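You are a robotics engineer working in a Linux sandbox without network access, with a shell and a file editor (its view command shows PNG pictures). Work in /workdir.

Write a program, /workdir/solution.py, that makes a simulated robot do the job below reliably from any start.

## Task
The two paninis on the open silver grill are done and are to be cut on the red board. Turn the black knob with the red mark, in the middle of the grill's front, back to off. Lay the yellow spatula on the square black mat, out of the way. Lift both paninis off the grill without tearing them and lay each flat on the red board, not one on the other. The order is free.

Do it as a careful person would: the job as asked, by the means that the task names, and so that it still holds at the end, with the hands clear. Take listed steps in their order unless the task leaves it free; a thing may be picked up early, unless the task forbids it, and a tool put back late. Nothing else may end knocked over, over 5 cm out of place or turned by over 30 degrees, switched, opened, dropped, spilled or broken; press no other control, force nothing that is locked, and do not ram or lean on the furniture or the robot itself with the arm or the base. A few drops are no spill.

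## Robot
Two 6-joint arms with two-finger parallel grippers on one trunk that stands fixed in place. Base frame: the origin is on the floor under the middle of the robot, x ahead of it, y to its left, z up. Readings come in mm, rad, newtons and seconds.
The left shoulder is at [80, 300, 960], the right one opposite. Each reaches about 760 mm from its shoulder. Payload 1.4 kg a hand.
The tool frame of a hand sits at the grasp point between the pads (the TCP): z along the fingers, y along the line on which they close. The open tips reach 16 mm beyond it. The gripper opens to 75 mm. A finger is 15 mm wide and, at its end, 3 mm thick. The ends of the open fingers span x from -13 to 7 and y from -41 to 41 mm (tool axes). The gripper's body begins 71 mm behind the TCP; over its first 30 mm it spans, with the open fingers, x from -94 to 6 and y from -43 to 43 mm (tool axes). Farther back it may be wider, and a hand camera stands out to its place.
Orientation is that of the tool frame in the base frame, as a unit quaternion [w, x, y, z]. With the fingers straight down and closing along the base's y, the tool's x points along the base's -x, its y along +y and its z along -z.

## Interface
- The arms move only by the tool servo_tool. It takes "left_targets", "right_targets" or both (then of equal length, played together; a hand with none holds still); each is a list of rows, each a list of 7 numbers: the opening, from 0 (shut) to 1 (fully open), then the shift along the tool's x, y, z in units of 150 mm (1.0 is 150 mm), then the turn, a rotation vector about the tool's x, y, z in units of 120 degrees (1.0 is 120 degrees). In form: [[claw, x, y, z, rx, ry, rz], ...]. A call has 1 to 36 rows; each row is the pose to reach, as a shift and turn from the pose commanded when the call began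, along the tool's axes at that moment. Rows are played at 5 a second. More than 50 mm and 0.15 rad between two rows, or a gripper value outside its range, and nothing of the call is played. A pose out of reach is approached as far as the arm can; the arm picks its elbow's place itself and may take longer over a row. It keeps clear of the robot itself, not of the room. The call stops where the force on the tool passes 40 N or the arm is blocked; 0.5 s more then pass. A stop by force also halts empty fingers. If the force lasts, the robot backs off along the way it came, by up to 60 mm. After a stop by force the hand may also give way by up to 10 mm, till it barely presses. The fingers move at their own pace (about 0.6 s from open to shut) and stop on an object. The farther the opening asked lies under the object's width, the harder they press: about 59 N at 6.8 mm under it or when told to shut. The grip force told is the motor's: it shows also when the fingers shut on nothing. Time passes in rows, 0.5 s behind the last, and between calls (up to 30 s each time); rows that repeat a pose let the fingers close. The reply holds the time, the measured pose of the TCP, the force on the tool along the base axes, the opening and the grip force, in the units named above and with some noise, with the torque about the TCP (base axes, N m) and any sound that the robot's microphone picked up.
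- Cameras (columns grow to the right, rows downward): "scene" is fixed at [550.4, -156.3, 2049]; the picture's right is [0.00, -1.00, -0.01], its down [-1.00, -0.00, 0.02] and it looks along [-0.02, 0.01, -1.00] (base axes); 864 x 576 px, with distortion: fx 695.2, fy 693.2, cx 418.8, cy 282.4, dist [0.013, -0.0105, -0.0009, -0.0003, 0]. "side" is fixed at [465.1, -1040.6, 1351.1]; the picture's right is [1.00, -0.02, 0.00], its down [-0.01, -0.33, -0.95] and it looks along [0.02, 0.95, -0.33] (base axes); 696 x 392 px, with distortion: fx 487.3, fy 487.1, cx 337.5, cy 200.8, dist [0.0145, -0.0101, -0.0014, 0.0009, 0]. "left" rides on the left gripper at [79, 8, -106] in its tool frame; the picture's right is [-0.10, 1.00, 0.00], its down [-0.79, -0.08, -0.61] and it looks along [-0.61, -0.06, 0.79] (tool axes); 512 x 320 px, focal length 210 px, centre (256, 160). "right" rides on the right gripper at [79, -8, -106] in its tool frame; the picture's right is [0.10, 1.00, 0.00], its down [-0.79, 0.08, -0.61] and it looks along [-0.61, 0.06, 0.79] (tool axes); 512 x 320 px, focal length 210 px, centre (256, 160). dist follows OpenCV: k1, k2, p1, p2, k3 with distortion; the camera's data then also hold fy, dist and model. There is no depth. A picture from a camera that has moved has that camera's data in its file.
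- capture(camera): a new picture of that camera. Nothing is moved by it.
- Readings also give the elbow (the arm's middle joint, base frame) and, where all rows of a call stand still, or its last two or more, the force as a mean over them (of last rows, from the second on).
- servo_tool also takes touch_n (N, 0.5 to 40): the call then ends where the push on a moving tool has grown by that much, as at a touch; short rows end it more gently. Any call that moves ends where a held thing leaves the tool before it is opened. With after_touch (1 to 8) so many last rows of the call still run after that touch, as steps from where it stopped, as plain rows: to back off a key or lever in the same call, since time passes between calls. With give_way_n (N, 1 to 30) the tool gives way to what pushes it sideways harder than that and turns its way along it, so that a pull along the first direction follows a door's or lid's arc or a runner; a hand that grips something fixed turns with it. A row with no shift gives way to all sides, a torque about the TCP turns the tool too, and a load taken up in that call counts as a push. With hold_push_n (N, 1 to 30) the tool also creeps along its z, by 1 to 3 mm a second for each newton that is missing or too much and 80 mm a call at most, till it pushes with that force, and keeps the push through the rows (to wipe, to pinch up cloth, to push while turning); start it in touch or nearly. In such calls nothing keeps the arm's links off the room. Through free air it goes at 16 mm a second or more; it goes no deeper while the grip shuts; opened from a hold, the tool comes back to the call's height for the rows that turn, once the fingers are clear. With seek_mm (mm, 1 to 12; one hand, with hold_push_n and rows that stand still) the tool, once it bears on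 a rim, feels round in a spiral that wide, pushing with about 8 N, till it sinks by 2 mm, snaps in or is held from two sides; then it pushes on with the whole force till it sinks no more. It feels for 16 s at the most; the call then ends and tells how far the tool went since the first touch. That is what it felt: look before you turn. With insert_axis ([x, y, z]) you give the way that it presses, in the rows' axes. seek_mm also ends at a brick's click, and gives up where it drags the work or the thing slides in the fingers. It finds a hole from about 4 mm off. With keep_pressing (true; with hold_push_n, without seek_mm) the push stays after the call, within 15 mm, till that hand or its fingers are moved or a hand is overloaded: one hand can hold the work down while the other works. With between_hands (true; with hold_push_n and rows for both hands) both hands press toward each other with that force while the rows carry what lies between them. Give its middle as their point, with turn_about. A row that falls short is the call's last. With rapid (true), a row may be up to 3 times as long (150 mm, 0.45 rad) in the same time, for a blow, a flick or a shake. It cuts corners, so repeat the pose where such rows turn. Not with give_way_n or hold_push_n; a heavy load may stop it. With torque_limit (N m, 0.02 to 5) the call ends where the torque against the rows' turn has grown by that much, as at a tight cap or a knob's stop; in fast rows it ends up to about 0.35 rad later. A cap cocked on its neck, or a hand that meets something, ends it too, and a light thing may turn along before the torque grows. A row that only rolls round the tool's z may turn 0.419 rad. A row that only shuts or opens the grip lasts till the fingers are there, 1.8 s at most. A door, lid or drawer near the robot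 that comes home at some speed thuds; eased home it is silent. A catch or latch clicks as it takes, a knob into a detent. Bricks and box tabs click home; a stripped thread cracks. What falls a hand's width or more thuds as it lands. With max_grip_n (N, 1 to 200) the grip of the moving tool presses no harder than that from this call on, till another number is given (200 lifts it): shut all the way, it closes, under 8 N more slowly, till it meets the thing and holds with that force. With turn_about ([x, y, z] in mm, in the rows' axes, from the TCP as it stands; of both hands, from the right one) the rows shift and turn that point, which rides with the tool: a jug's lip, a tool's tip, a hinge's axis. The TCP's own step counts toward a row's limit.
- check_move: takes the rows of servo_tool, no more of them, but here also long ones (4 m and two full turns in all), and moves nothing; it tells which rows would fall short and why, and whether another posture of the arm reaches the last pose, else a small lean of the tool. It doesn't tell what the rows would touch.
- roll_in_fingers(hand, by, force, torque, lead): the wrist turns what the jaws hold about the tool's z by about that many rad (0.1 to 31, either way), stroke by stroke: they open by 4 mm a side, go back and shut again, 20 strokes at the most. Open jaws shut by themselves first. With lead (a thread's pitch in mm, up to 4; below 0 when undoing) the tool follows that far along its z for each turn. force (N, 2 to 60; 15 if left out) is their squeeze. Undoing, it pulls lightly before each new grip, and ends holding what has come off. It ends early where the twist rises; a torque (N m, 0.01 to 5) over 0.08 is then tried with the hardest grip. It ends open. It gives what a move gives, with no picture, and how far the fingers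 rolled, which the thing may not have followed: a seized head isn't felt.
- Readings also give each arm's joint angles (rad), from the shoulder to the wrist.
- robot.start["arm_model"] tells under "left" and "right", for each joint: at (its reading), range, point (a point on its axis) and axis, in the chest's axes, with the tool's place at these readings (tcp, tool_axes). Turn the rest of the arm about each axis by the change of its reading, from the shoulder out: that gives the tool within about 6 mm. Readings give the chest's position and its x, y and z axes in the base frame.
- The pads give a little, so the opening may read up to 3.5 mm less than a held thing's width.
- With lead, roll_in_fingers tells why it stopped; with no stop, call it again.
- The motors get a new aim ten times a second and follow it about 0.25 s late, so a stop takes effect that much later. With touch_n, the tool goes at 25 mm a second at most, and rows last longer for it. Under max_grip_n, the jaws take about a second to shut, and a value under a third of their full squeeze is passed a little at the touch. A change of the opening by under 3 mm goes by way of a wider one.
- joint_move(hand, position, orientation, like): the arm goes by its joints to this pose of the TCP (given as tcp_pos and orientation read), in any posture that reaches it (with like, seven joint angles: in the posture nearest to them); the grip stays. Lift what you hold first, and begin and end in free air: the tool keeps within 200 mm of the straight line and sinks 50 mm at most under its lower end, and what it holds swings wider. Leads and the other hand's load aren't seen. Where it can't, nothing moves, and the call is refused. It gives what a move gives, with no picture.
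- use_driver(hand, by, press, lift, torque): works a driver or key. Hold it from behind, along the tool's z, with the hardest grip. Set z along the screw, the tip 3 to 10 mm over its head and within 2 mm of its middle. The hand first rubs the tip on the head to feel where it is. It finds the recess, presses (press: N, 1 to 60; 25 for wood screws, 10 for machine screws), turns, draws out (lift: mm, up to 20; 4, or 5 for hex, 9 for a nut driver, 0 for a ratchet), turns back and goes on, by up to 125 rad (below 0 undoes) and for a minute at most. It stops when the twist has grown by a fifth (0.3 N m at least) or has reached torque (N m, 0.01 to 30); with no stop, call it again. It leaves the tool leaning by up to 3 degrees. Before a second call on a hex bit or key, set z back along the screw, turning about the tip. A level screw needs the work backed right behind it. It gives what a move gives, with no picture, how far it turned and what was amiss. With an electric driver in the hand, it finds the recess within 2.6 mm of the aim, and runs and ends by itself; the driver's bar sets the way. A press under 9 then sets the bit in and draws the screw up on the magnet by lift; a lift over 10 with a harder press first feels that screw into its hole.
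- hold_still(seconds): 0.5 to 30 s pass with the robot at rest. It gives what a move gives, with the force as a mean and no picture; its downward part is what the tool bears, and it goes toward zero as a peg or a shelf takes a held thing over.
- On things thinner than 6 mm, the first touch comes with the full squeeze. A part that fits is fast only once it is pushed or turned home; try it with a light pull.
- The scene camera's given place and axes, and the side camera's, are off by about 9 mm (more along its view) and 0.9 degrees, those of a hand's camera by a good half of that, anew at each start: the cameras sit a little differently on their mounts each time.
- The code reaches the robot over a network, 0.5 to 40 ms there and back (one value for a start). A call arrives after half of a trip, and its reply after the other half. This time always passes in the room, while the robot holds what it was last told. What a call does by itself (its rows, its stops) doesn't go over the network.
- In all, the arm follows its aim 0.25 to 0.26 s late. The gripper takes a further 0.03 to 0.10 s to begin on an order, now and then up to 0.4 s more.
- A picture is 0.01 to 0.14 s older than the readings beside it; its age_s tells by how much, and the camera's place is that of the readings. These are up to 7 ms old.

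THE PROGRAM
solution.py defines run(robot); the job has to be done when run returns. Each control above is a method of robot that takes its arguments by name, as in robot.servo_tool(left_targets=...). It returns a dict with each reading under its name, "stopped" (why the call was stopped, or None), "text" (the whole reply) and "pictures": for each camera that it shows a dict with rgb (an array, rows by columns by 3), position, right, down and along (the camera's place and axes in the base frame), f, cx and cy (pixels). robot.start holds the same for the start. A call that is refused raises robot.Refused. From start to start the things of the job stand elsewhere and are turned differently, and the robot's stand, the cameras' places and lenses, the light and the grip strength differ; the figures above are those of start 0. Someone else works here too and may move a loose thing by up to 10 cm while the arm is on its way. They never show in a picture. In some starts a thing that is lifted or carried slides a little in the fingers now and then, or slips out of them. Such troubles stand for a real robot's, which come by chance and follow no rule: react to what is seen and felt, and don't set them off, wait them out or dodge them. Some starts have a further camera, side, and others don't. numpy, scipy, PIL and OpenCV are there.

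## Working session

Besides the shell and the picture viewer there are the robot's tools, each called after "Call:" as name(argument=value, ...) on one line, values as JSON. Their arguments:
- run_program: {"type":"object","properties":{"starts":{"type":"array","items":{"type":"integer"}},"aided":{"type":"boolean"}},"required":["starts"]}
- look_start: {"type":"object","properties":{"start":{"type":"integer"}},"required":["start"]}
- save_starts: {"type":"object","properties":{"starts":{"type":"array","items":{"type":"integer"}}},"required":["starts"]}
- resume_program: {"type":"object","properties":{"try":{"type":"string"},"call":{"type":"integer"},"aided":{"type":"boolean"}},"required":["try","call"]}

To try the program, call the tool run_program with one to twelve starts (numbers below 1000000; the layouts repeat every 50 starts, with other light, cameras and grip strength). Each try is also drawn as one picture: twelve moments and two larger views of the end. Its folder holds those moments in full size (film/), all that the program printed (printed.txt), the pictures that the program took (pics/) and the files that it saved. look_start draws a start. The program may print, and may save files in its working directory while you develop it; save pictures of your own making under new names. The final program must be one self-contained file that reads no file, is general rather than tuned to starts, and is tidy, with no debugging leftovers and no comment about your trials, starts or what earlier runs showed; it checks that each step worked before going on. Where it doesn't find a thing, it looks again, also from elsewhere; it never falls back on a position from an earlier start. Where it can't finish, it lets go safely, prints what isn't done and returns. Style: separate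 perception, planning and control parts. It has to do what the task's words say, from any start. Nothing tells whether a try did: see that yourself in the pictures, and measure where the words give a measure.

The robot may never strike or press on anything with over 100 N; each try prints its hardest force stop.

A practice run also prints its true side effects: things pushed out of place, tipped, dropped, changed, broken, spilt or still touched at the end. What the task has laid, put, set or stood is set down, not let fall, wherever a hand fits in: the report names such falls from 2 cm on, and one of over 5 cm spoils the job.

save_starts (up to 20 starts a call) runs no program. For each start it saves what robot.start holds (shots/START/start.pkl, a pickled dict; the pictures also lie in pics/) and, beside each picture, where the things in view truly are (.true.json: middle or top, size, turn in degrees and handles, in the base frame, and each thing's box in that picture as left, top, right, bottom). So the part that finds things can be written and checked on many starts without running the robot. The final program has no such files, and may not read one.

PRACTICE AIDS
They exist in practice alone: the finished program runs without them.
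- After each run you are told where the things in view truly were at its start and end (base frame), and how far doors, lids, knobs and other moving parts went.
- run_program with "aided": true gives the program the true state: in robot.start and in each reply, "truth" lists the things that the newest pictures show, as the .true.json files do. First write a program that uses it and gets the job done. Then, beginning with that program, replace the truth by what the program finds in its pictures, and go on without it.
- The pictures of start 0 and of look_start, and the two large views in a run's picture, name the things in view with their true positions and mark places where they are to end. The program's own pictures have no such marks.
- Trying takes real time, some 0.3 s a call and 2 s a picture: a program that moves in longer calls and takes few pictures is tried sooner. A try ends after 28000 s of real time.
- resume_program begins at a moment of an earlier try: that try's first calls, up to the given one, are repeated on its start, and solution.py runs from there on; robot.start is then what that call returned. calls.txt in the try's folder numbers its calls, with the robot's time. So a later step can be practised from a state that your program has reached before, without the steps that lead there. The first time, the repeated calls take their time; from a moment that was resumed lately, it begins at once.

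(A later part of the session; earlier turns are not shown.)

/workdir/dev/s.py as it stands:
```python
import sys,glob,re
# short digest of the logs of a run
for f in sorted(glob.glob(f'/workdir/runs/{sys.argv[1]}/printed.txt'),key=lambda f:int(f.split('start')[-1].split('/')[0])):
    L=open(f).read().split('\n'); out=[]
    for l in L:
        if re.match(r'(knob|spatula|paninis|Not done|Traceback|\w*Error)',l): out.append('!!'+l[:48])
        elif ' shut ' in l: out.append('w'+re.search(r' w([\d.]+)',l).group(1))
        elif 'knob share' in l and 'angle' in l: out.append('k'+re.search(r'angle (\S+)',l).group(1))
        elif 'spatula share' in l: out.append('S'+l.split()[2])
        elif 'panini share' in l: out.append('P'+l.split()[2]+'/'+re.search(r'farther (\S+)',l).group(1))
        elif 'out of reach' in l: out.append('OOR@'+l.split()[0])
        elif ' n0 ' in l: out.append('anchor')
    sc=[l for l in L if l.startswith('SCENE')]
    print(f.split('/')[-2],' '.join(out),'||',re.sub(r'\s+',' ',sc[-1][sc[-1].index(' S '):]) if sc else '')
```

Call:
run_program(starts=[19,21,25,69,71,119,121,125,30,39,103,108], aided=true)

```text
start 19: the program ran to its end; ended at 148 s after 102 calls; force stops 0; side effects: none; picture: runs/025_start19/film.png
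truly, at the start (base frame, mm): function dial middle [512.0, -518.0, 957.0], turned to 80.5 degrees (shut 0.0, open 80.0); high heat spatula middle [550.0, -181.0, 936.0], turned -90.0 degrees; table mat top [539.0, 194.0, 916.0], turned 3.0 degrees; panini middle [620.0, -457.0, 1024.0]; board top [550.0, -180.0, 921.0], turned 0.0 degrees; panini middle [616.0, -590.0, 1024.0]; table mat middle [539.0, 194.0, 913.0], turned 3.0 degrees; heat dial middle [512.0, -590.0, 956.0], turned to 216.0 degrees (shut 0.0, open 216.0); dinner plate middle [550.0, 600.0, 922.0], turned -90.0 degrees; panini grill middle [650.0, -520.0, 974.0], turned -90.0 degrees; top right drawer unit drawer middle [542.0, -590.0, 778.0], slid to 0.0 (shut 0.0, open 475.0); plastic board middle [550.0, -180.0, 915.0], turned 0.0 degrees; left cabinet drawer middle [542.0, 555.0, 778.0], slid to 0.0 (shut 0.0, open 475.0)
truly, at the end (base frame, mm): function dial middle [512.0, -518.0, 957.0], turned to -0.5 degrees (shut 0.0, open 80.0); high heat spatula middle [535.0, 178.0, 932.0], turned -42.0 degrees; table mat top [539.0, 193.0, 916.0], turned 3.0 degrees; panini middle [610.0, -178.0, 941.0]; board top [550.0, -180.0, 921.0], turned 0.0 degrees; panini middle [466.0, -228.0, 941.0]; heat dial middle [512.0, -590.0, 956.0], turned to 216.0 degrees (shut 0.0, open 216.0); panini grill middle [650.0, -520.0, 974.0], turned -90.0 degrees; top right drawer unit drawer middle [542.0, -590.0, 778.0], slid to 0.0 (shut 0.0, open 475.0); plastic board middle [550.0, -180.0, 915.0], turned 0.0 degrees; table mat middle [539.0, 193.0, 913.0], turned 3.0 degrees
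truly, parts that move: function dial turns from 0 (shut) to 80 (open) degrees: 80.5 at the start, -2 to 80.5 on the way, -0.5 at the end; heat dial turns from 0 (shut) to 216 (open) degrees: 216 at the start, 216 to 216 on the way, 216 at the end; top right drawer unit drawer slides from 0 (shut) to 475 (open) mm: 0 at the start, 0 to 0 on the way, 0 at the end; left cabinet drawer slides from 0 (shut) to 475 (open) mm: 0 at the start, 0 to 0 on the way, 0 at the end; second right drawer unit drawer slides from 0 (shut) to 475 (open) mm: 0 at the start, 0 to 0 on the way, 0 at the end; upper grill plate turns from 0 (shut) to 21 (open) degrees: 2.6 at the start, 2.1 to 2.6 on the way, 2.1 at the end; grill lid turns from 0 (shut) to 90 (open) degrees: 90 at the start, 90 to 90 on the way, 90 at the end; middle cabinet drawer slides from 0 (shut) to 475 (open) mm: 0 at the start, 0 to 0 on the way, 0 at the end
                                                                                                                                                                                                                                                                                                                                                                                                                                                                                                                                                                                                                                                                                                                                                                                                                                                                                                                                                                                                                                                                                                                                                                                                                                                                                                                                                                                                                                                                                                                                   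                                                                                                                                                                                                                                                                                                                                                                                                                                                                                                                                                                                                                                                                                                                                                                                                                                                                                                                                                                                                                                                              END

start 21: the program ran to its end; ended at 146 s after 102 calls; force stops 0; side effects: none; picture: runs/025_start21/film.png
truly, at the start (base frame, mm): function dial middle [512.0, -518.0, 957.0], turned to 80.5 degrees (shut 0.0, open 80.0); high heat spatula middle [550.0, -181.0, 936.0], turned -90.0 degrees; table mat top [483.0, 165.0, 916.0], turned 84.0 degrees; panini middle [620.0, -457.0, 1024.0]; board top [550.0, -180.0, 921.0], turned 0.0 degrees; panini middle [616.0, -590.0, 1024.0]; table mat middle [483.0, 165.0, 913.0], turned 84.0 degrees; heat dial middle [512.0, -590.0, 956.0], turned to 216.0 degrees (shut 0.0, open 216.0); dinner plate middle [550.0, 600.0, 922.0], turned -90.0 degrees; top right drawer unit drawer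 middle [542.0, -590.0, 778.0], slid to 0.0 (shut 0.0, open 475.0); panini grill middle [650.0, -520.0, 974.0], turned -90.0 degrees; left cabinet drawer middle [542.0, 555.0, 778.0], slid to 0.0 (shut 0.0, open 475.0); plastic board middle [550.0, -180.0, 915.0], turned 0.0 degrees
truly, at the end (base frame, mm): function dial middle [512.0, -518.0, 957.0], turned to -0.8 degrees (shut 0.0, open 80.0); high heat spatula middle [482.0, 154.0, 932.0], turned -52.0 degrees; table mat top [483.0, 164.0, 916.0], turned 84.0 degrees; panini middle [612.0, -169.0, 941.0]; board top [550.0, -180.0, 921.0], turned 0.0 degrees; panini middle [470.0, -196.0, 941.0]; heat dial middle [512.0, -590.0, 956.0], turned to 216.0 degrees (shut 0.0, open 216.0); dinner plate middle [550.0, 600.0, 922.0], turned -90.0 degrees; panini grill middle [650.0, -520.0, 974.0], turned -90.0 degrees; left cabinet drawer middle [542.0, 555.0, 778.0], slid to 0.0 (shut 0.0, open 475.0); top right drawer unit drawer middle [542.0, -590.0, 778.0], slid to 0.0 (shut 0.0, open 475.0); table mat middle [483.0, 164.0, 913.0], turned 84.0 degrees; plastic board middle [550.0, -180.0, 915.0], turned 0.0 degrees
truly, parts that move: function dial turns from 0 (shut) to 80 (open) degrees: 80.5 at the start, -1.5 to 80.5 on the way, -0.8 at the end; heat dial turns from 0 (shut) to 216 (open) degrees: 216 at the start, 216 to 216 on the way, 216 at the end; top right drawer unit drawer slides from 0 (shut) to 475 (open) mm: 0 at the start, 0 to 0 on the way, 0 at the end; left cabinet drawer slides from 0 (shut) to 475 (open) mm: 0 at the start, 0 to 0 on the way, 0 at the end; second right drawer unit drawer slides from 0 (shut) to 475 (open) mm: 0 at the start, 0 to 0 on the way, 0 at the end; upper grill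 plate turns from 0 (shut) to 21 (open) degrees: 2.6 at the start, 1.9 to 2.6 on the way, 1.9 at the end; grill lid turns from 0 (shut) to 90 (open) degrees: 90 at the start, 90 to 90 on the way, 90 at the end; middle cabinet drawer slides from 0 (shut) to 475 (open) mm: 0 at the start, 0 to 0 on the way, 0 at the end
                                                                                                                                                                                                                                                                                                                                                                                                                                                                                                                                                                                                                                                                                                                                                                                                                                                                                                                                                                                                                                                                                                                                                                                                                                                                                                                                                                                                                                                                                                                                                                                                                                                                                                                                                                                                                                                                                                                                                                                                                                                                                                                                                                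                                                                                                                                                                                                                                                                                                                                                                                                                                 END

start 25: the program ran to its end; ended at 130 s after 92 calls; force stops 0; side effects: none; picture: runs/025_start25/film.png
truly, at the start (base frame, mm): function dial middle [512.0, -568.0, 957.0], turned to 80.5 degrees (shut 0.0, open 80.0); high heat spatula middle [550.0, -231.0, 936.0], turned -90.0 degrees; table mat top [423.0, 130.0, 916.0], turned -86.0 degrees; panini middle [620.0, -507.0, 1024.0]; board top [550.0, -230.0, 921.0], turned 0.0 degrees; panini middle [616.0, -640.0, 1024.0]; dinner plate middle [550.0, 550.0, 922.0], turned -90.0 degrees; heat dial middle [512.0, -640.0, 956.0], turned to 216.0 degrees (shut 0.0, open 216.0); table mat middle [423.0, 130.0, 913.0], turned -86.0 degrees; left cabinet drawer middle [542.0, 505.0, 778.0], slid to 0.0 (shut 0.0, open 475.0)
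truly, at the end (base frame, mm): function dial middle [512.0, -568.0, 957.0], turned to -0.3 degrees (shut 0.0, open 80.0); high heat spatula middle [429.0, 113.0, 932.0], turned -44.0 degrees; table mat top [423.0, 130.0, 916.0], turned -86.0 degrees; panini middle [614.0, -215.0, 941.0]; board top [551.0, -230.0, 921.0], turned 0.0 degrees; panini middle [472.0, -246.0, 941.0]; heat dial middle [512.0, -640.0, 956.0], turned to 216.0 degrees (shut 0.0, open 216.0); dinner plate middle [550.0, 550.0, 922.0], turned -90.0 degrees; left cabinet drawer middle [542.0, 505.0, 778.0], slid to 0.0 (shut 0.0, open 475.0); panini grill middle [650.0, -570.0, 974.0], turned -90.0 degrees; plastic board middle [551.0, -230.0, 915.0], turned 0.0 degrees; top right drawer unit drawer middle [542.0, -640.0, 778.0], slid to 0.0 (shut 0.0, open 475.0); table mat middle [423.0, 130.0, 913.0], turned -86.0 degrees
truly, parts that move: function dial turns from 0 (shut) to 80 (open) degrees: 80.5 at the start, -0.6 to 80.5 on the way, -0.3 at the end; heat dial turns from 0 (shut) to 216 (open) degrees: 216 at the start, 216 to 216 on the way, 216 at the end; left cabinet drawer slides from 0 (shut) to 475 (open) mm: 0 at the start, 0 to 0 on the way, 0 at the end; top right drawer unit drawer slides from 0 (shut) to 475 (open) mm: 0 at the start, 0 to 0 on the way, 0 at the end; second right drawer unit drawer slides from 0 (shut) to 475 (open) mm: 0 at the start, 0 to 0 on the way, 0 at the end; upper grill plate turns from 0 (shut) to 21 (open) degrees: 2.6 at the start, 1.8 to 2.6 on the way, 1.8 at the end; grill lid turns from 0 (shut) to 90 (open) degrees: 90 at the start, 90 to 90 on the way, 90 at the end; middle cabinet drawer slides from 0 (shut) to 475 (open) mm: 0 at the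 start, 0 to 0 on the way, 0 at the end
                                                                                                                                                                                                                                                                                                                                                                                                                                                                                                                                                                                                                                                                                                                                                                                                                                                                                                                                                                                                                                                                                                                                                                                                                                                                                                                                                                                                                                                                                                                                                                                                                                                                                                                                                                                                                                                                                                                                                                                                                                                                                                                                                                                                                                                                                                                                                                                                                                                        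                                                                                                                                         END

start 69: the program ran to its end; ended at 148 s after 104 calls; force stops 0; side effects: none; picture: runs/025_start69/film.png
truly, at the start (base frame, mm): function dial middle [512.0, -518.0, 957.0], turned to 80.5 degrees (shut 0.0, open 80.0); high heat spatula middle [550.0, -181.0, 936.0], turned -90.0 degrees; table mat top [539.0, 194.0, 916.0], turned 3.0 degrees; panini middle [620.0, -457.0, 1024.0]; board top [550.0, -180.0, 921.0], turned 0.0 degrees; panini middle [616.0, -590.0, 1024.0]; table mat middle [539.0, 194.0, 913.0], turned 3.0 degrees; heat dial middle [512.0, -590.0, 956.0], turned to 216.0 degrees (shut 0.0, open 216.0); dinner plate middle [550.0, 600.0, 922.0], turned -90.0 degrees; panini grill middle [650.0, -520.0, 974.0], turned -90.0 degrees; top right drawer unit drawer middle [542.0, -590.0, 778.0], slid to 0.0 (shut 0.0, open 475.0); left cabinet drawer middle [542.0, 555.0, 778.0], slid to 0.0 (shut 0.0, open 475.0); plastic board middle [550.0, -180.0, 915.0], turned 0.0 degrees
truly, at the end (base frame, mm): function dial middle [512.0, -518.0, 957.0], turned to -0.4 degrees (shut 0.0, open 80.0); high heat spatula middle [562.0, 188.0, 932.0], turned -35.0 degrees; table mat top [539.0, 194.0, 916.0], turned 3.0 degrees; panini middle [612.0, -180.0, 941.0]; board top [550.0, -180.0, 921.0], turned 0.0 degrees; panini middle [470.0, -217.0, 941.0]; heat dial middle [512.0, -590.0, 956.0], turned to 216.0 degrees (shut 0.0, open 216.0); dinner plate middle [550.0, 600.0, 922.0], turned -90.0 degrees; panini grill middle [650.0, -520.0, 974.0], turned -90.0 degrees;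 top right drawer unit drawer middle [542.0, -590.0, 778.0], slid to 0.0 (shut 0.0, open 475.0); plastic board middle [550.0, -180.0, 915.0], turned 0.0 degrees; table mat middle [539.0, 194.0, 913.0], turned 3.0 degrees
truly, parts that move: function dial turns from 0 (shut) to 80 (open) degrees: 80.5 at the start, -2.8 to 80.5 on the way, -0.4 at the end; heat dial turns from 0 (shut) to 216 (open) degrees: 216 at the start, 216 to 216 on the way, 216 at the end; top right drawer unit drawer slides from 0 (shut) to 475 (open) mm: 0 at the start, 0 to 0 on the way, 0 at the end; left cabinet drawer slides from 0 (shut) to 475 (open) mm: 0 at the start, 0 to 0 on the way, 0 at the end; second right drawer unit drawer slides from 0 (shut) to 475 (open) mm: 0 at the start, 0 to 0 on the way, 0 at the end; upper grill plate turns from 0 (shut) to 21 (open) degrees: 2.6 at the start, 2.1 to 2.6 on the way, 2.1 at the end; grill lid turns from 0 (shut) to 90 (open) degrees: 90 at the start, 90 to 90 on the way, 90 at the end; middle cabinet drawer slides from 0 (shut) to 475 (open) mm: 0 at the start, 0 to 0 on the way, 0 at the end
                                                                                                                                                                                                                                                                                                                                                                                                                                                                                                                                                                                                                                                                                                                                                                                                                                                                                                                                                                                                                                                                                                                                                                                                                                                                                                    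                                                                                                                                                                                                                                                                                                                                                                                                                                                                                                                                                                                                                                                                                                                                                                                                                                                                                                                                                                                                                                                                                                                                                                                                                                                                                             END

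start 71: the program ran to its end; ended at 183 s after 120 calls; force stops 1, the hardest at 40 N; side effects: none; picture: runs/025_start71/film.png
truly, at the start (base frame, mm): function dial middle [512.0, -518.0, 957.0], turned to 80.5 degrees (shut 0.0, open 80.0); high heat spatula middle [550.0, -181.0, 936.0], turned -90.0 degrees; table mat top [483.0, 165.0, 916.0], turned 84.0 degrees; panini middle [620.0, -457.0, 1024.0]; board top [550.0, -180.0, 921.0], turned 0.0 degrees; panini middle [616.0, -590.0, 1024.0]; table mat middle [483.0, 165.0, 913.0], turned 84.0 degrees; heat dial middle [512.0, -590.0, 956.0], turned to 216.0 degrees (shut 0.0, open 216.0); dinner plate middle [550.0, 600.0, 922.0], turned -90.0 degrees; top right drawer unit drawer middle [542.0, -590.0, 778.0], slid to 0.0 (shut 0.0, open 475.0); panini grill middle [650.0, -520.0, 974.0], turned -90.0 degrees; left cabinet drawer middle [542.0, 555.0, 778.0], slid to 0.0 (shut 0.0, open 475.0); plastic board middle [550.0, -180.0, 915.0], turned 0.0 degrees
truly, at the end (base frame, mm): function dial middle [512.0, -518.0, 957.0], turned to -1.0 degrees (shut 0.0, open 80.0); high heat spatula middle [483.0, 137.0, 932.0], turned -51.0 degrees; table mat top [482.0, 166.0, 916.0], turned 84.0 degrees; panini middle [607.0, -174.0, 941.0]; board top [550.0, -180.0, 921.0], turned 0.0 degrees; panini middle [465.0, -207.0, 941.0]; heat dial middle [512.0, -590.0, 956.0], turned to 216.0 degrees (shut 0.0, open 216.0); dinner plate middle [550.0, 600.0, 922.0], turned -90.0 degrees; panini grill middle [650.0, -520.0, 974.0], turned -90.0 degrees; left cabinet drawer middle [542.0, 555.0, 778.0], slid to 0.0 (shut 0.0, open 475.0); top right drawer unit drawer middle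 [542.0, -590.0, 778.0], slid to 0.0 (shut 0.0, open 475.0); table mat middle [482.0, 166.0, 913.0], turned 84.0 degrees; plastic board middle [550.0, -180.0, 915.0], turned 0.0 degrees
truly, parts that move: function dial turns from 0 (shut) to 80 (open) degrees: 80.5 at the start, -1.1 to 80.5 on the way, -1 at the end; heat dial turns from 0 (shut) to 216 (open) degrees: 216 at the start, 216 to 216 on the way, 216 at the end; top right drawer unit drawer slides from 0 (shut) to 475 (open) mm: 0 at the start, 0 to 0 on the way, 0 at the end; left cabinet drawer slides from 0 (shut) to 475 (open) mm: 0 at the start, 0 to 0 on the way, 0 at the end; second right drawer unit drawer slides from 0 (shut) to 475 (open) mm: 0 at the start, 0 to 0 on the way, 0 at the end; upper grill plate turns from 0 (shut) to 21 (open) degrees: 2.6 at the start, 2.1 to 2.6 on the way, 2.1 at the end; grill lid turns from 0 (shut) to 90 (open) degrees: 90 at the start, 90 to 90 on the way, 90 at the end; middle cabinet drawer slides from 0 (shut) to 475 (open) mm: 0 at the start, 0 to 0 on the way, 0 at the end
                                                                                                                                                                                                                                                                                                                                                                                                                                                                                                                                                                                                                                                                                                                                                                                                                                                                                                                                                                                                                                                                                                                                                                                                                                                                                                                                         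                                                                                                                                                                                                                                                                                                                                                                                                                                                                                                                                                                                                                                                                                                                                                                                                                                                                                                                                                                                                                                                                                                                                                                                                                                                        END

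start 119: the program ran to its end; ended at 153 s after 109 calls; force stops 0; side effects: none; picture: runs/025_start119/film.png
truly, at the start (base frame, mm): function dial middle [512.0, -518.0, 957.0], turned to 80.5 degrees (shut 0.0, open 80.0); high heat spatula middle [550.0, -181.0, 936.0], turned -90.0 degrees; table mat top [539.0, 194.0, 916.0], turned 3.0 degrees; panini middle [620.0, -457.0, 1024.0]; board top [550.0, -180.0, 921.0], turned 0.0 degrees; panini middle [616.0, -590.0, 1024.0]; table mat middle [539.0, 194.0, 913.0], turned 3.0 degrees; heat dial middle [512.0, -590.0, 956.0], turned to 216.0 degrees (shut 0.0, open 216.0); dinner plate middle [550.0, 600.0, 922.0], turned -90.0 degrees; panini grill middle [650.0, -520.0, 974.0], turned -90.0 degrees; top right drawer unit drawer middle [542.0, -590.0, 778.0], slid to 0.0 (shut 0.0, open 475.0); plastic board middle [550.0, -180.0, 915.0], turned 0.0 degrees; left cabinet drawer middle [542.0, 555.0, 778.0], slid to 0.0 (shut 0.0, open 475.0)
truly, at the end (base frame, mm): function dial middle [512.0, -518.0, 957.0], turned to -0.5 degrees (shut 0.0, open 80.0); high heat spatula middle [534.0, 170.0, 932.0], turned -43.0 degrees; table mat top [538.0, 192.0, 916.0], turned 3.0 degrees; panini middle [605.0, -182.0, 941.0]; board top [550.0, -180.0, 921.0], turned 0.0 degrees; panini middle [461.0, -228.0, 941.0]; heat dial middle [512.0, -590.0, 956.0], turned to 216.0 degrees (shut 0.0, open 216.0); dinner plate middle [550.0, 600.0, 922.0], turned -90.0 degrees; panini grill middle [650.0, -520.0, 974.0], turned -90.0 degrees; top right drawer unit drawer middle [542.0, -590.0, 778.0], slid to 0.0 (shut 0.0, open 475.0); drip drawer middle [660.0, -632.0, 929.0], slid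 to 0.0 (shut 0.0, open 95.0); plastic board middle [550.0, -180.0, 915.0], turned 0.0 degrees; table mat middle [538.0, 192.0, 913.0], turned 3.0 degrees
truly, parts that move: function dial turns from 0 (shut) to 80 (open) degrees: 80.5 at the start, -2.2 to 80.5 on the way, -0.5 at the end; heat dial turns from 0 (shut) to 216 (open) degrees: 216 at the start, 216 to 216 on the way, 216 at the end; top right drawer unit drawer slides from 0 (shut) to 475 (open) mm: 0 at the start, 0 to 0 on the way, 0 at the end; left cabinet drawer slides from 0 (shut) to 475 (open) mm: 0 at the start, 0 to 0 on the way, 0 at the end; drip drawer slides from 0 (shut) to 95 (open) mm: 0 at the start, 0 to 0 on the way, 0 at the end; second right drawer unit drawer slides from 0 (shut) to 475 (open) mm: 0 at the start, 0 to 0 on the way, 0 at the end; upper grill plate turns from 0 (shut) to 21 (open) degrees: 2.6 at the start, 2.1 to 2.6 on the way, 2.1 at the end; grill lid turns from 0 (shut) to 90 (open) degrees: 90 at the start, 90 to 90 on the way, 90 at the end
                                                                                                                                                                                                                                                                                                                                                                                                                                                                                                                                                                                                                                                                                                                                                                                                                                                                                                                                                                                                                                                                                                                                                                                                                                                                                                                                                                                 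                                                                                                                                                                                                                                                                                                                                                                                                                                                                                                                                                                                                                                                                                                                                                                                                                                                                                                                                                                                                                                                                                                                                                                                                                END

start 121: the program ran to its end; ended at 149 s after 105 calls; force stops 0; side effects: none; picture: runs/025_start121/film.png
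truly, at the start (base frame, mm): function dial middle [512.0, -518.0, 957.0], turned to 80.5 degrees (shut 0.0, open 80.0); high heat spatula middle [550.0, -181.0, 936.0], turned -90.0 degrees; table mat top [483.0, 165.0, 916.0], turned 84.0 degrees; panini middle [620.0, -457.0, 1024.0]; board top [550.0, -180.0, 921.0], turned 0.0 degrees; panini middle [616.0, -590.0, 1024.0]; table mat middle [483.0, 165.0, 913.0], turned 84.0 degrees; heat dial middle [512.0, -590.0, 956.0], turned to 216.0 degrees (shut 0.0, open 216.0); dinner plate middle [550.0, 600.0, 922.0], turned -90.0 degrees; top right drawer unit drawer middle [542.0, -590.0, 778.0], slid to 0.0 (shut 0.0, open 475.0); panini grill middle [650.0, -520.0, 974.0], turned -90.0 degrees; left cabinet drawer middle [542.0, 555.0, 778.0], slid to 0.0 (shut 0.0, open 475.0); plastic board middle [550.0, -180.0, 915.0], turned 0.0 degrees
truly, at the end (base frame, mm): function dial middle [512.0, -518.0, 957.0], turned to -0.4 degrees (shut 0.0, open 80.0); high heat spatula middle [488.0, 153.0, 932.0], turned -52.0 degrees; table mat top [483.0, 165.0, 916.0], turned 84.0 degrees; panini middle [618.0, -171.0, 941.0]; board top [550.0, -180.0, 921.0], turned 0.0 degrees; panini middle [482.0, -211.0, 941.0]; heat dial middle [512.0, -590.0, 956.0], turned to 216.0 degrees (shut 0.0, open 216.0); dinner plate middle [550.0, 600.0, 922.0], turned -90.0 degrees; panini grill middle [650.0, -520.0, 974.0], turned -90.0 degrees; left cabinet drawer middle [542.0, 555.0, 778.0], slid to 0.0 (shut 0.0, open 475.0); top right drawer unit drawer middle [542.0, -590.0, 778.0], slid to 0.0 (shut 0.0, open 475.0); table mat middle [483.0, 165.0, 913.0], turned 84.0 degrees; plastic board middle [550.0, -180.0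, 915.0], turned 0.0 degrees
truly, parts that move: function dial turns from 0 (shut) to 80 (open) degrees: 80.5 at the start, -0.4 to 80.5 on the way, -0.4 at the end; heat dial turns from 0 (shut) to 216 (open) degrees: 216 at the start, 216 to 216 on the way, 216 at the end; top right drawer unit drawer slides from 0 (shut) to 475 (open) mm: 0 at the start, 0 to 0 on the way, 0 at the end; left cabinet drawer slides from 0 (shut) to 475 (open) mm: 0 at the start, 0 to 0 on the way, 0 at the end; second right drawer unit drawer slides from 0 (shut) to 475 (open) mm: 0 at the start, 0 to 0 on the way, 0 at the end; upper grill plate turns from 0 (shut) to 21 (open) degrees: 2.6 at the start, 2 to 2.6 on the way, 2 at the end; grill lid turns from 0 (shut) to 90 (open) degrees: 90 at the start, 90 to 90 on the way, 90 at the end; middle cabinet drawer slides from 0 (shut) to 475 (open) mm: 0 at the start, 0 to 0 on the way, 0 at the end
                                                                                                                                                                                                                                                                                                                                                                                                                                                                                                                                                                                                                                                                                                                                                                                                                                                                                                                                                                                                                                                                                                                                                                                                                                                                                                                                                                                                                                                                                                        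                                                                                                                                                                                                                                                                                                                                                                                                                                                                                                                                                                                                                                                                                                                                                                                                                                                                                                                                                                                                                                                                                         END

start 125: the program ran to its end; ended at 132 s after 93 calls; force stops 0; side effects: none; picture: runs/025_start125/film.png
truly, at the start (base frame, mm): function dial middle [512.0, -568.0, 957.0], turned to 80.5 degrees (shut 0.0, open 80.0); high heat spatula middle [550.0, -231.0, 936.0], turned -90.0 degrees; table mat top [423.0, 130.0, 916.0], turned -86.0 degrees; panini middle [620.0, -507.0, 1024.0]; board top [550.0, -230.0, 921.0], turned 0.0 degrees; panini middle [616.0, -640.0, 1024.0]; dinner plate middle [550.0, 550.0, 922.0], turned -90.0 degrees; heat dial middle [512.0, -640.0, 956.0], turned to 216.0 degrees (shut 0.0, open 216.0); table mat middle [423.0, 130.0, 913.0], turned -86.0 degrees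; left cabinet drawer middle [542.0, 505.0, 778.0], slid to 0.0 (shut 0.0, open 475.0)
truly, at the end (base frame, mm): function dial middle [512.0, -568.0, 957.0], turned to 0.2 degrees (shut 0.0, open 80.0); high heat spatula middle [437.0, 117.0, 932.0], turned -45.0 degrees; table mat top [423.0, 130.0, 916.0], turned -86.0 degrees; panini middle [612.0, -211.0, 941.0]; board top [551.0, -230.0, 921.0], turned 0.0 degrees; panini middle [482.0, -249.0, 941.0]; heat dial middle [512.0, -640.0, 956.0], turned to 216.0 degrees (shut 0.0, open 216.0); dinner plate middle [550.0, 550.0, 922.0], turned -90.0 degrees; panini grill middle [650.0, -570.0, 974.0], turned -90.0 degrees; left cabinet drawer middle [542.0, 505.0, 778.0], slid to 0.0 (shut 0.0, open 475.0); plastic board middle [551.0, -230.0, 915.0], turned 0.0 degrees; top right drawer unit drawer middle [542.0, -640.0, 778.0], slid to 0.0 (shut 0.0, open 475.0); table mat middle [423.0, 130.0, 913.0], turned -86.0 degrees
truly, parts that move: function dial turns from 0 (shut) to 80 (open) degrees: 80.5 at the start, 0.2 to 80.5 on the way, 0.2 at the end; heat dial turns from 0 (shut) to 216 (open) degrees: 216 at the start, 216 to 216 on the way, 216 at the end; left cabinet drawer slides from 0 (shut) to 475 (open) mm: 0 at the start, 0 to 0 on the way, 0 at the end; top right drawer unit drawer slides from 0 (shut) to 475 (open) mm: 0 at the start, 0 to 0 on the way, 0 at the end; second right drawer unit drawer slides from 0 (shut) to 475 (open) mm: 0 at the start, 0 to 0 on the way, 0 at the end; upper grill plate turns from 0 (shut) to 21 (open) degrees: 2.6 at the start, 2 to 2.6 on the way, 2 at the end; grill lid turns from 0 (shut) to 90 (open) degrees: 90 at the start, 90 to 90 on the way, 90 at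 the end; middle cabinet drawer slides from 0 (shut) to 475 (open) mm: 0 at the start, 0 to 0 on the way, 0 at the end
                                                                                                                                                                                                                                                                                                                                                                                                                                                                                                                                                                                                                                                                                                                                                                                                                                                                                                                                                                                                                                                                                                                                                                                                                                                                                                                                                                                                                                                                                                                                                                                                                                                                                                                                                                                                                                                                                                                                                                                                                                                                                                                                                                                                                                                                                                                                                                         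                                                                                                                                                                                                                        END

start 30: the program ran to its end; ended at 161 s after 114 calls; force stops 0; side effects: none; picture: runs/025_start30/film.png
truly, at the start (base frame, mm): function dial middle [512.0, -518.0, 957.0], turned to 80.5 degrees (shut 0.0, open 80.0); high heat spatula middle [550.0, -181.0, 936.0], turned -90.0 degrees; table mat top [467.0, 170.0, 916.0], turned 75.0 degrees; panini middle [620.0, -457.0, 1024.0]; board top [550.0, -180.0, 921.0], turned 0.0 degrees; panini middle [616.0, -590.0, 1024.0]; table mat middle [467.0, 170.0, 913.0], turned 75.0 degrees; heat dial middle [512.0, -590.0, 956.0], turned to 216.0 degrees (shut 0.0, open 216.0); dinner plate middle [550.0, 600.0, 922.0], turned -90.0 degrees; top right drawer unit drawer middle [542.0, -590.0, 778.0], slid to 0.0 (shut 0.0, open 475.0); panini grill middle [650.0, -520.0, 974.0], turned -90.0 degrees; left cabinet drawer middle [542.0, 555.0, 778.0], slid to 0.0 (shut 0.0, open 475.0); plastic board middle [550.0, -180.0, 915.0], turned 0.0 degrees
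truly, at the end (base frame, mm): function dial middle [512.0, -518.0, 957.0], turned to 0.8 degrees (shut 0.0, open 80.0); high heat spatula middle [460.0, 155.0, 932.0], turned -60.0 degrees; table mat top [467.0, 170.0, 916.0], turned 74.0 degrees; panini middle [603.0, -168.0, 941.0]; board top [550.0, -180.0, 921.0], turned 0.0 degrees; panini middle [465.0, -213.0, 941.0]; heat dial middle [512.0, -590.0, 956.0], turned to 216.0 degrees (shut 0.0, open 216.0); panini grill middle [650.0, -520.0, 974.0], turned -90.0 degrees; top right drawer unit drawer middle [542.0, -590.0, 778.0], slid to 0.0 (shut 0.0, open 475.0); table mat middle [467.0, 170.0, 913.0], turned 74.0 degrees; plastic board middle [550.0, -180.0, 915.0], turned 0.0 degrees
truly, parts that move: function dial turns from 0 (shut) to 80 (open) degrees: 80.5 at the start, 0.8 to 80.5 on the way, 0.8 at the end; heat dial turns from 0 (shut) to 216 (open) degrees: 216 at the start, 216 to 216 on the way, 216 at the end; top right drawer unit drawer slides from 0 (shut) to 475 (open) mm: 0 at the start, 0 to 0 on the way, 0 at the end; left cabinet drawer slides from 0 (shut) to 475 (open) mm: 0 at the start, 0 to 0 on the way, 0 at the end; second right drawer unit drawer slides from 0 (shut) to 475 (open) mm: 0 at the start, 0 to 0 on the way, 0 at the end; upper grill plate turns from 0 (shut) to 21 (open) degrees: 2.6 at the start, 2.1 to 2.6 on the way, 2.1 at the end; grill lid turns from 0 (shut) to 90 (open) degrees: 90 at the start, 90 to 90 on the way, 90 at the end; middle cabinet drawer slides from 0 (shut) to 475 (open) mm: 0 at the start, 0 to 0 on the way, 0 at the end
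                                                                                                                                                                                                                                                                                                                                                                                                                                                                                                                                                                                                                                                                                                                                                                                                                                                                                                                                                                                                                                                                                                                                                                                                                                                                                                                                                                                                                                                                                                                                                                                                                                                                                                                                                                                                                                                                                                                                                                                                                                                                                                                                                                                                                                                                                                                                                                                                                                                                                                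                                                                                                 END

start 39: the program ran to its end; ended at 149 s after 101 calls; force stops 0; side effects: none; picture: runs/025_start39/film.png
truly, at the start (base frame, mm): function dial middle [512.0, -518.0, 957.0], turned to 80.5 degrees (shut 0.0, open 80.0); high heat spatula middle [550.0, -181.0, 936.0], turned -90.0 degrees; table mat top [515.0, 207.0, 916.0], turned 16.0 degrees; panini middle [620.0, -457.0, 1024.0]; board top [550.0, -180.0, 921.0], turned 0.0 degrees; panini middle [616.0, -590.0, 1024.0]; table mat middle [515.0, 207.0, 913.0], turned 16.0 degrees; heat dial middle [512.0, -590.0, 956.0], turned to 216.0 degrees (shut 0.0, open 216.0); dinner plate middle [550.0, 600.0, 922.0], turned -90.0 degrees; panini grill middle [650.0, -520.0, 974.0], turned -90.0 degrees; top right drawer unit drawer middle [542.0, -590.0, 778.0], slid to 0.0 (shut 0.0, open 475.0); plastic board middle [550.0, -180.0, 915.0], turned 0.0 degrees; left cabinet drawer middle [542.0, 555.0, 778.0], slid to 0.0 (shut 0.0, open 475.0)
truly, at the end (base frame, mm): function dial middle [512.0, -518.0, 957.0], turned to -0.6 degrees (shut 0.0, open 80.0); high heat spatula middle [519.0, 180.0, 932.0], turned -25.0 degrees; table mat top [515.0, 207.0, 916.0], turned 16.0 degrees; panini middle [602.0, -176.0, 941.0]; board top [550.0, -180.0, 921.0], turned 0.0 degrees; panini middle [469.0, -225.0, 941.0]; heat dial middle [512.0, -590.0, 956.0], turned to 216.0 degrees (shut 0.0, open 216.0); panini grill middle [650.0, -520.0, 974.0], turned -90.0 degrees; top right drawer unit drawer middle [542.0, -590.0, 778.0], slid to 0.0 (shut 0.0, open 475.0); table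 mat middle [515.0, 207.0, 913.0], turned 16.0 degrees; plastic board middle [550.0, -180.0, 915.0], turned 0.0 degrees
truly, parts that move: function dial turns from 0 (shut) to 80 (open) degrees: 80.5 at the start, -0.7 to 80.5 on the way, -0.6 at the end; heat dial turns from 0 (shut) to 216 (open) degrees: 216 at the start, 216 to 216 on the way, 216 at the end; top right drawer unit drawer slides from 0 (shut) to 475 (open) mm: 0 at the start, 0 to 0 on the way, 0 at the end; left cabinet drawer slides from 0 (shut) to 475 (open) mm: 0 at the start, 0 to 0 on the way, 0 at the end; second right drawer unit drawer slides from 0 (shut) to 475 (open) mm: 0 at the start, 0 to 0 on the way, 0 at the end; upper grill plate turns from 0 (shut) to 21 (open) degrees: 2.6 at the start, 2.1 to 2.6 on the way, 2.1 at the end; grill lid turns from 0 (shut) to 90 (open) degrees: 90 at the start, 90 to 90 on the way, 90 at the end; middle cabinet drawer slides from 0 (shut) to 475 (open) mm: 0 at the start, 0 to 0 on the way, 0 at the end
                                                                                                                                                                                                                                                                                                                                                                                                                                                                                                                                                                                                                                                                                                                                                                                                                                                                                                                                                                                                                                                                                                                                                                                                                                                                                                                                                                                                         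                                                                                                                                                                                                                                                                                                                                                                                                                                                                                                                                                                                                                                                                                                                                                                                                                                                                                                                                                                                                                                                                                                                                                                                        END

start 103: the program ran to its end; ended at 151 s after 104 calls; force stops 0; side effects: none; picture: runs/025_start103/film.png
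truly, at the start (base frame, mm): function dial middle [512.0, -518.0, 957.0], turned to 80.5 degrees (shut 0.0, open 80.0); high heat spatula middle [550.0, -181.0, 936.0], turned -90.0 degrees; table mat top [518.0, 241.0, 916.0], turned -91.0 degrees; panini middle [620.0, -457.0, 1024.0]; board top [550.0, -180.0, 921.0], turned 0.0 degrees; panini middle [616.0, -590.0, 1024.0]; table mat middle [518.0, 241.0, 913.0], turned -91.0 degrees; heat dial middle [512.0, -590.0, 956.0], turned to 216.0 degrees (shut 0.0, open 216.0); dinner plate middle [550.0, 600.0, 922.0], turned -90.0 degrees; top right drawer unit drawer middle [542.0, -590.0, 778.0], slid to 0.0 (shut 0.0, open 475.0); panini grill middle [650.0, -520.0, 974.0], turned -90.0 degrees; left cabinet drawer middle [542.0, 555.0, 778.0], slid to 0.0 (shut 0.0, open 475.0); plastic board middle [550.0, -180.0, 915.0], turned 0.0 degrees
truly, at the end (base frame, mm): function dial middle [512.0, -518.0, 957.0], turned to 0.1 degrees (shut 0.0, open 80.0); high heat spatula middle [516.0, 237.0, 932.0], turned -50.0 degrees; table mat top [518.0, 241.0, 916.0], turned -91.0 degrees; panini middle [605.0, -160.0, 941.0]; board top [550.0, -180.0, 921.0], turned 0.0 degrees; panini middle [462.0, -192.0, 941.0]; heat dial middle [512.0, -590.0, 956.0], turned to 216.0 degrees (shut 0.0, open 216.0); dinner plate middle [550.0, 600.0, 922.0], turned -90.0 degrees; panini grill middle [650.0, -520.0, 974.0], turned -90.0 degrees; table mat middle [518.0, 241.0, 913.0], turned -91.0 degrees; left cabinet drawer middle [542.0, 555.0, 778.0], slid to 0.0 (shut 0.0, open 475.0); top right drawer unit drawer middle [542.0, -590.0, 778.0], slid to 0.0 (shut 0.0, open 475.0); drip drawer middle [660.0, -632.0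, 929.0], slid to 0.0 (shut 0.0, open 95.0); plastic board middle [550.0, -180.0, 915.0], turned 0.0 degrees
truly, parts that move: function dial turns from 0 (shut) to 80 (open) degrees: 80.5 at the start, 0.1 to 80.5 on the way, 0.1 at the end; heat dial turns from 0 (shut) to 216 (open) degrees: 216 at the start, 216 to 216 on the way, 216 at the end; top right drawer unit drawer slides from 0 (shut) to 475 (open) mm: 0 at the start, 0 to 0 on the way, 0 at the end; left cabinet drawer slides from 0 (shut) to 475 (open) mm: 0 at the start, 0 to 0 on the way, 0 at the end; drip drawer slides from 0 (shut) to 95 (open) mm: 0 at the start, 0 to 0 on the way, 0 at the end; second right drawer unit drawer slides from 0 (shut) to 475 (open) mm: 0 at the start, 0 to 0 on the way, 0 at the end; upper grill plate turns from 0 (shut) to 21 (open) degrees: 2.6 at the start, 2 to 2.6 on the way, 2 at the end; grill lid turns from 0 (shut) to 90 (open) degrees: 90 at the start, 90 to 90 on the way, 90 at the end
                                                                                                                                                                                                                                                                                                                                                                                                                                                                                                                                                                                                                                                                                                                                                                                                                                                                                                                                                                                                                                                                                                                                                                                                                                                                                                                                                                                                                                     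                                                                                                                                                                                                                                                                                                                                                                                                                                                                                                                                                                                                                                                                                                                                                                                                                                                                                                                                                                                                                                                                                                                                                            END

start 108: the program ran to its end; ended at 147 s after 101 calls; force stops 0; side effects: none; picture: runs/025_start108/film.png
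truly, at the start (base frame, mm): function dial middle [512.0, -518.0, 957.0], turned to 80.5 degrees (shut 0.0, open 80.0); high heat spatula middle [550.0, -181.0, 936.0], turned -90.0 degrees; table mat top [572.0, 245.0, 916.0], turned -75.0 degrees; panini middle [620.0, -457.0, 1024.0]; board top [550.0, -180.0, 921.0], turned 0.0 degrees; panini middle [616.0, -590.0, 1024.0]; table mat middle [572.0, 245.0, 913.0], turned -75.0 degrees; heat dial middle [512.0, -590.0, 956.0], turned to 216.0 degrees (shut 0.0, open 216.0); dinner plate middle [550.0, 600.0, 922.0], turned -90.0 degrees; top right drawer unit drawer middle [542.0, -590.0, 778.0], slid to 0.0 (shut 0.0, open 475.0); panini grill middle [650.0, -520.0, 974.0], turned -90.0 degrees; left cabinet drawer middle [542.0, 555.0, 778.0], slid to 0.0 (shut 0.0, open 475.0); plastic board middle [550.0, -180.0, 915.0], turned 0.0 degrees
truly, at the end (base frame, mm): function dial middle [512.0, -518.0, 957.0], turned to -0.1 degrees (shut 0.0, open 80.0); high heat spatula middle [568.0, 242.0, 932.0], turned -32.0 degrees; table mat top [572.0, 244.0, 916.0], turned -75.0 degrees; panini middle [608.0, -162.0, 941.0]; board top [550.0, -180.0, 921.0], turned 0.0 degrees; panini middle [462.0, -190.0, 941.0]; heat dial middle [512.0, -590.0, 956.0], turned to 216.0 degrees (shut 0.0, open 216.0); dinner plate middle [550.0, 600.0, 922.0], turned -90.0 degrees; panini grill middle [650.0, -520.0, 974.0], turned -90.0 degrees; top right drawer unit drawer middle [542.0, -590.0, 778.0], slid to 0.0 (shut 0.0, open 475.0); table mat middle [572.0, 244.0, 913.0], turned -75.0 degrees; drip drawer middle [660.0, -632.0, 929.0], slid to 0.0 (shut 0.0, open 95.0)
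truly, parts that move: function dial turns from 0 (shut) to 80 (open) degrees: 80.5 at the start, -0.1 to 80.5 on the way, -0.1 at the end; heat dial turns from 0 (shut) to 216 (open) degrees: 216 at the start, 216 to 216 on the way, 216 at the end; top right drawer unit drawer slides from 0 (shut) to 475 (open) mm: 0 at the start, 0 to 0 on the way, 0 at the end; left cabinet drawer slides from 0 (shut) to 475 (open) mm: 0 at the start, 0 to 0 on the way, 0 at the end; drip drawer slides from 0 (shut) to 95 (open) mm: 0 at the start, 0 to 0 on the way, 0 at the end; second right drawer unit drawer slides from 0 (shut) to 475 (open) mm: 0 at the start, 0 to 0 on the way, 0 at the end; upper grill plate turns from 0 (shut) to 21 (open) degrees: 2.6 at the start, 2.1 to 2.6 on the way, 2.1 at the end; grill lid turns from 0 (shut) to 90 (open) degrees: 90 at the start, 90 to 90 on the way, 90 at the end
                                                                                                                                                                                                                                                                                                                                                                                                                                                                                                                                                                                                                                                                                                                                                                                                                                                                                                                                                                                                                                                                                                                                                                                                                                                                                                                                                                                                                                                                                                                                            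                                                                                                                                                                                                                                                                                                                                                                                                                                                                                                                                                                                                                                                                                                                                                                                                                                                                                                                                                                                                                                                     END
```

```bash
cd /workdir; python3 dev/s.py '025_*'; ls; ls dev src; wc -l src/*.py solution.py
```

```text
025_start19 k82.0 k82.0 w8.5 k-3.0 S94/57/64/40 w17.8 S86/76/58/60 w19.2 P0.84/6.5 w56.6 w50.0 P0.70/-10.7 w56.6 w49.6 ||  S [532 166 916]137 15 [('[ 605 -185 921]-28', 36), ('[ 460 -232 921]-33', 30)]
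025_start21 k83.0 k83.0 w8.4 k-2.0 S99/54/64/33 w17.6 S96/86/63/52 w19.4 P0.80/-8.8 w58.0 w49.6 P0.88/-11.1 w55.8 w57.2 w50.8 ||  S [481 148 916]129 16 [('[ 613 -173 921]-30', 30), ('[ 469 -199 921]-45', 30)]
025_start25 k82.0 k82.0 w8.4 k-2.0 S100/47/82/25 w16.7 P0.84/-9.1 w54.7 w54.3 w47.9 P0.88/-10.1 w50.9 w54.7 w48.6 ||  S [428 108 916]136 13 [('[ 613 -217 921]-31', 25), ('[ 470 -247 921]-30', 25)]
025_start30 k83.0 k81.0 w8.1 k-2.0 S93/57/70/38 w17.5 S94/76/32/42 w19.2 P0.80/-1.0 w55.7 w59.8 w53.2 P0.79/-10.0 w55.9 w57.2 w50.9 ||  S [459 145 916]120 15 [('[ 600 -175 921]-37', 30), ('[ 465 -222 921]-27', 32)]
025_start39 k83.0 k83.0 w7.6 k-3.0 S95/55/64/36 w18.1 S96/90/73/30 w18.8 P0.79/-11.2 w55.6 w60.4 w53.5 P0.72/-13.9 w58.3 w51.4 ||  S [512 169 916]155 10 [('[ 597 -185 921]-36', 29), ('[ 464 -233 921]-27', 28)]
025_start69 k82.0 k91.0 k83.0 k82.0 w8.4 k-2.0 S97/55/62/39 w18.2 S99/83/76/48 w18.5 P0.89/-7.8 w56.3 w49.3 P0.71/-9.5 w56.3 w51.1 ||  S [555 181 916]146 2 [('[ 609 -190 921]-31', 38), ('[ 466 -227 921]-46', 32)]
025_start71 k83.0 k81.0 w8.1 k-4.0 S90/61/63/46 w42.9 w17.8 anchor S96/90/70/29 w18.9 !!spatula: stopped in row 7 (left hand): the held  anchor S99/78/75/53 w18.6 P0.82/-9.7 w56.3 w50.1 P0.87/-14.0 w52.3 w54.5 w50.1 ||  S [473 126 916]130 14 [('[ 603 -182 921]-31', 39), ('[ 460 -216 921]-51', 36)]
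025_start103 k83.0 k81.0 w7.8 k-2.0 S100/52/72/38 w17.4 S100/80/57/49 w18.6 P0.82/-9.8 w58.6 w51.8 P0.84/-7.9 w55.5 w57.0 w50.5 ||  S [506 237 916]132 20 [('[ 601 -157 921]-35', 34), ('[ 457 -190 921]-44', 35)]
025_start108 k81.0 k82.0 w7.8 k-2.0 S97/56/62/40 w17.4 S95/77/54/58 w19.8 P0.84/-5.7 w57.7 w49.4 P0.86/-5.8 w55.6 w57.7 w51.2 ||  S [563 236 916]149 14 [('[ 604 -163 921]-30', 33), ('[ 465 -197 921]-48', 33)]
025_start119 k84.0 k82.0 w8.5 k-3.0 S99/40/79/41 w17.6 S96/88/80/40 w19.1 P0.88/-6.6 w54.0 w57.9 w50.7 P0.74/-6.4 w55.4 w57.8 w52.6 ||  S [524 156 916]138 10 [('[ 598 -191 921]-30', 36), ('[ 453 -236 921]-29', 33)]
025_start121 k83.0 k81.0 w8.4 k-3.0 S98/64/56/33 w17.9 S99/84/47/53 w19.3 P0.82/-16.6 w57.1 w51.8 P0.80/-15.8 w50.7 w56.6 w50.1 ||  S [490 150 916]128 21 [('[ 622 -176 921]-30', 31), ('[ 485 -215 921]-39', 30)]
025_start125 k83.0 k80.0 w8.1 k-1.0 S88/51/80/32 w16.5 P0.79/0.8 w54.6 w57.3 w51.0 P0.81/-7.5 w53.4 w57.3 w51.0 ||  S [446 116 916]134 11 [('[ 613 -207 921]-37', 29), ('[ 492 -253 921]-63', 26)]
__pycache__
dev
pics
runs
shots
solution.py
src
start0
view
dev:
arm0.py
build.sh
debug.py
e1.py
e10.py
e11.py
e2.py
e3.py
e4.py
e5.py
e6.py
e7.py
e8.py
e9.py
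ed.py
ends.py
f.sh
geo.py
kin.py
lib.py
mk.sh
mont.py
p.py
r.py
s.py
t1.py
t10.py
t11.py
t12.py
t13.py
t14.py
t15.py
t16.py
t17.py
t18.py
t19.py
t2.py
t20.py
t21.py
t22.py
t23.py
t24.py
t25.py
t26.py
t27.py
t28.py
t29.py
t3.py
t30.py
t31.py
t32.py
t33.py
t34.py
t4.py
t5.py
t6.py
t7.py
t8.py
t9.py
tab.py
v.py
w.py
x_drop.py
x_grip.py
x_hold.py
x_look.py
x_probe.py
z.py

src:
a_head.py
b_see.py
c_hand.py
d_plan.py
e_arm.py
f_job.py
   168 src/a_head.py
   263 src/b_see.py
   149 src/c_hand.py
   427 src/d_plan.py
   155 src/e_arm.py
   255 src/f_job.py
  1461 solution.py
  2878 total
```

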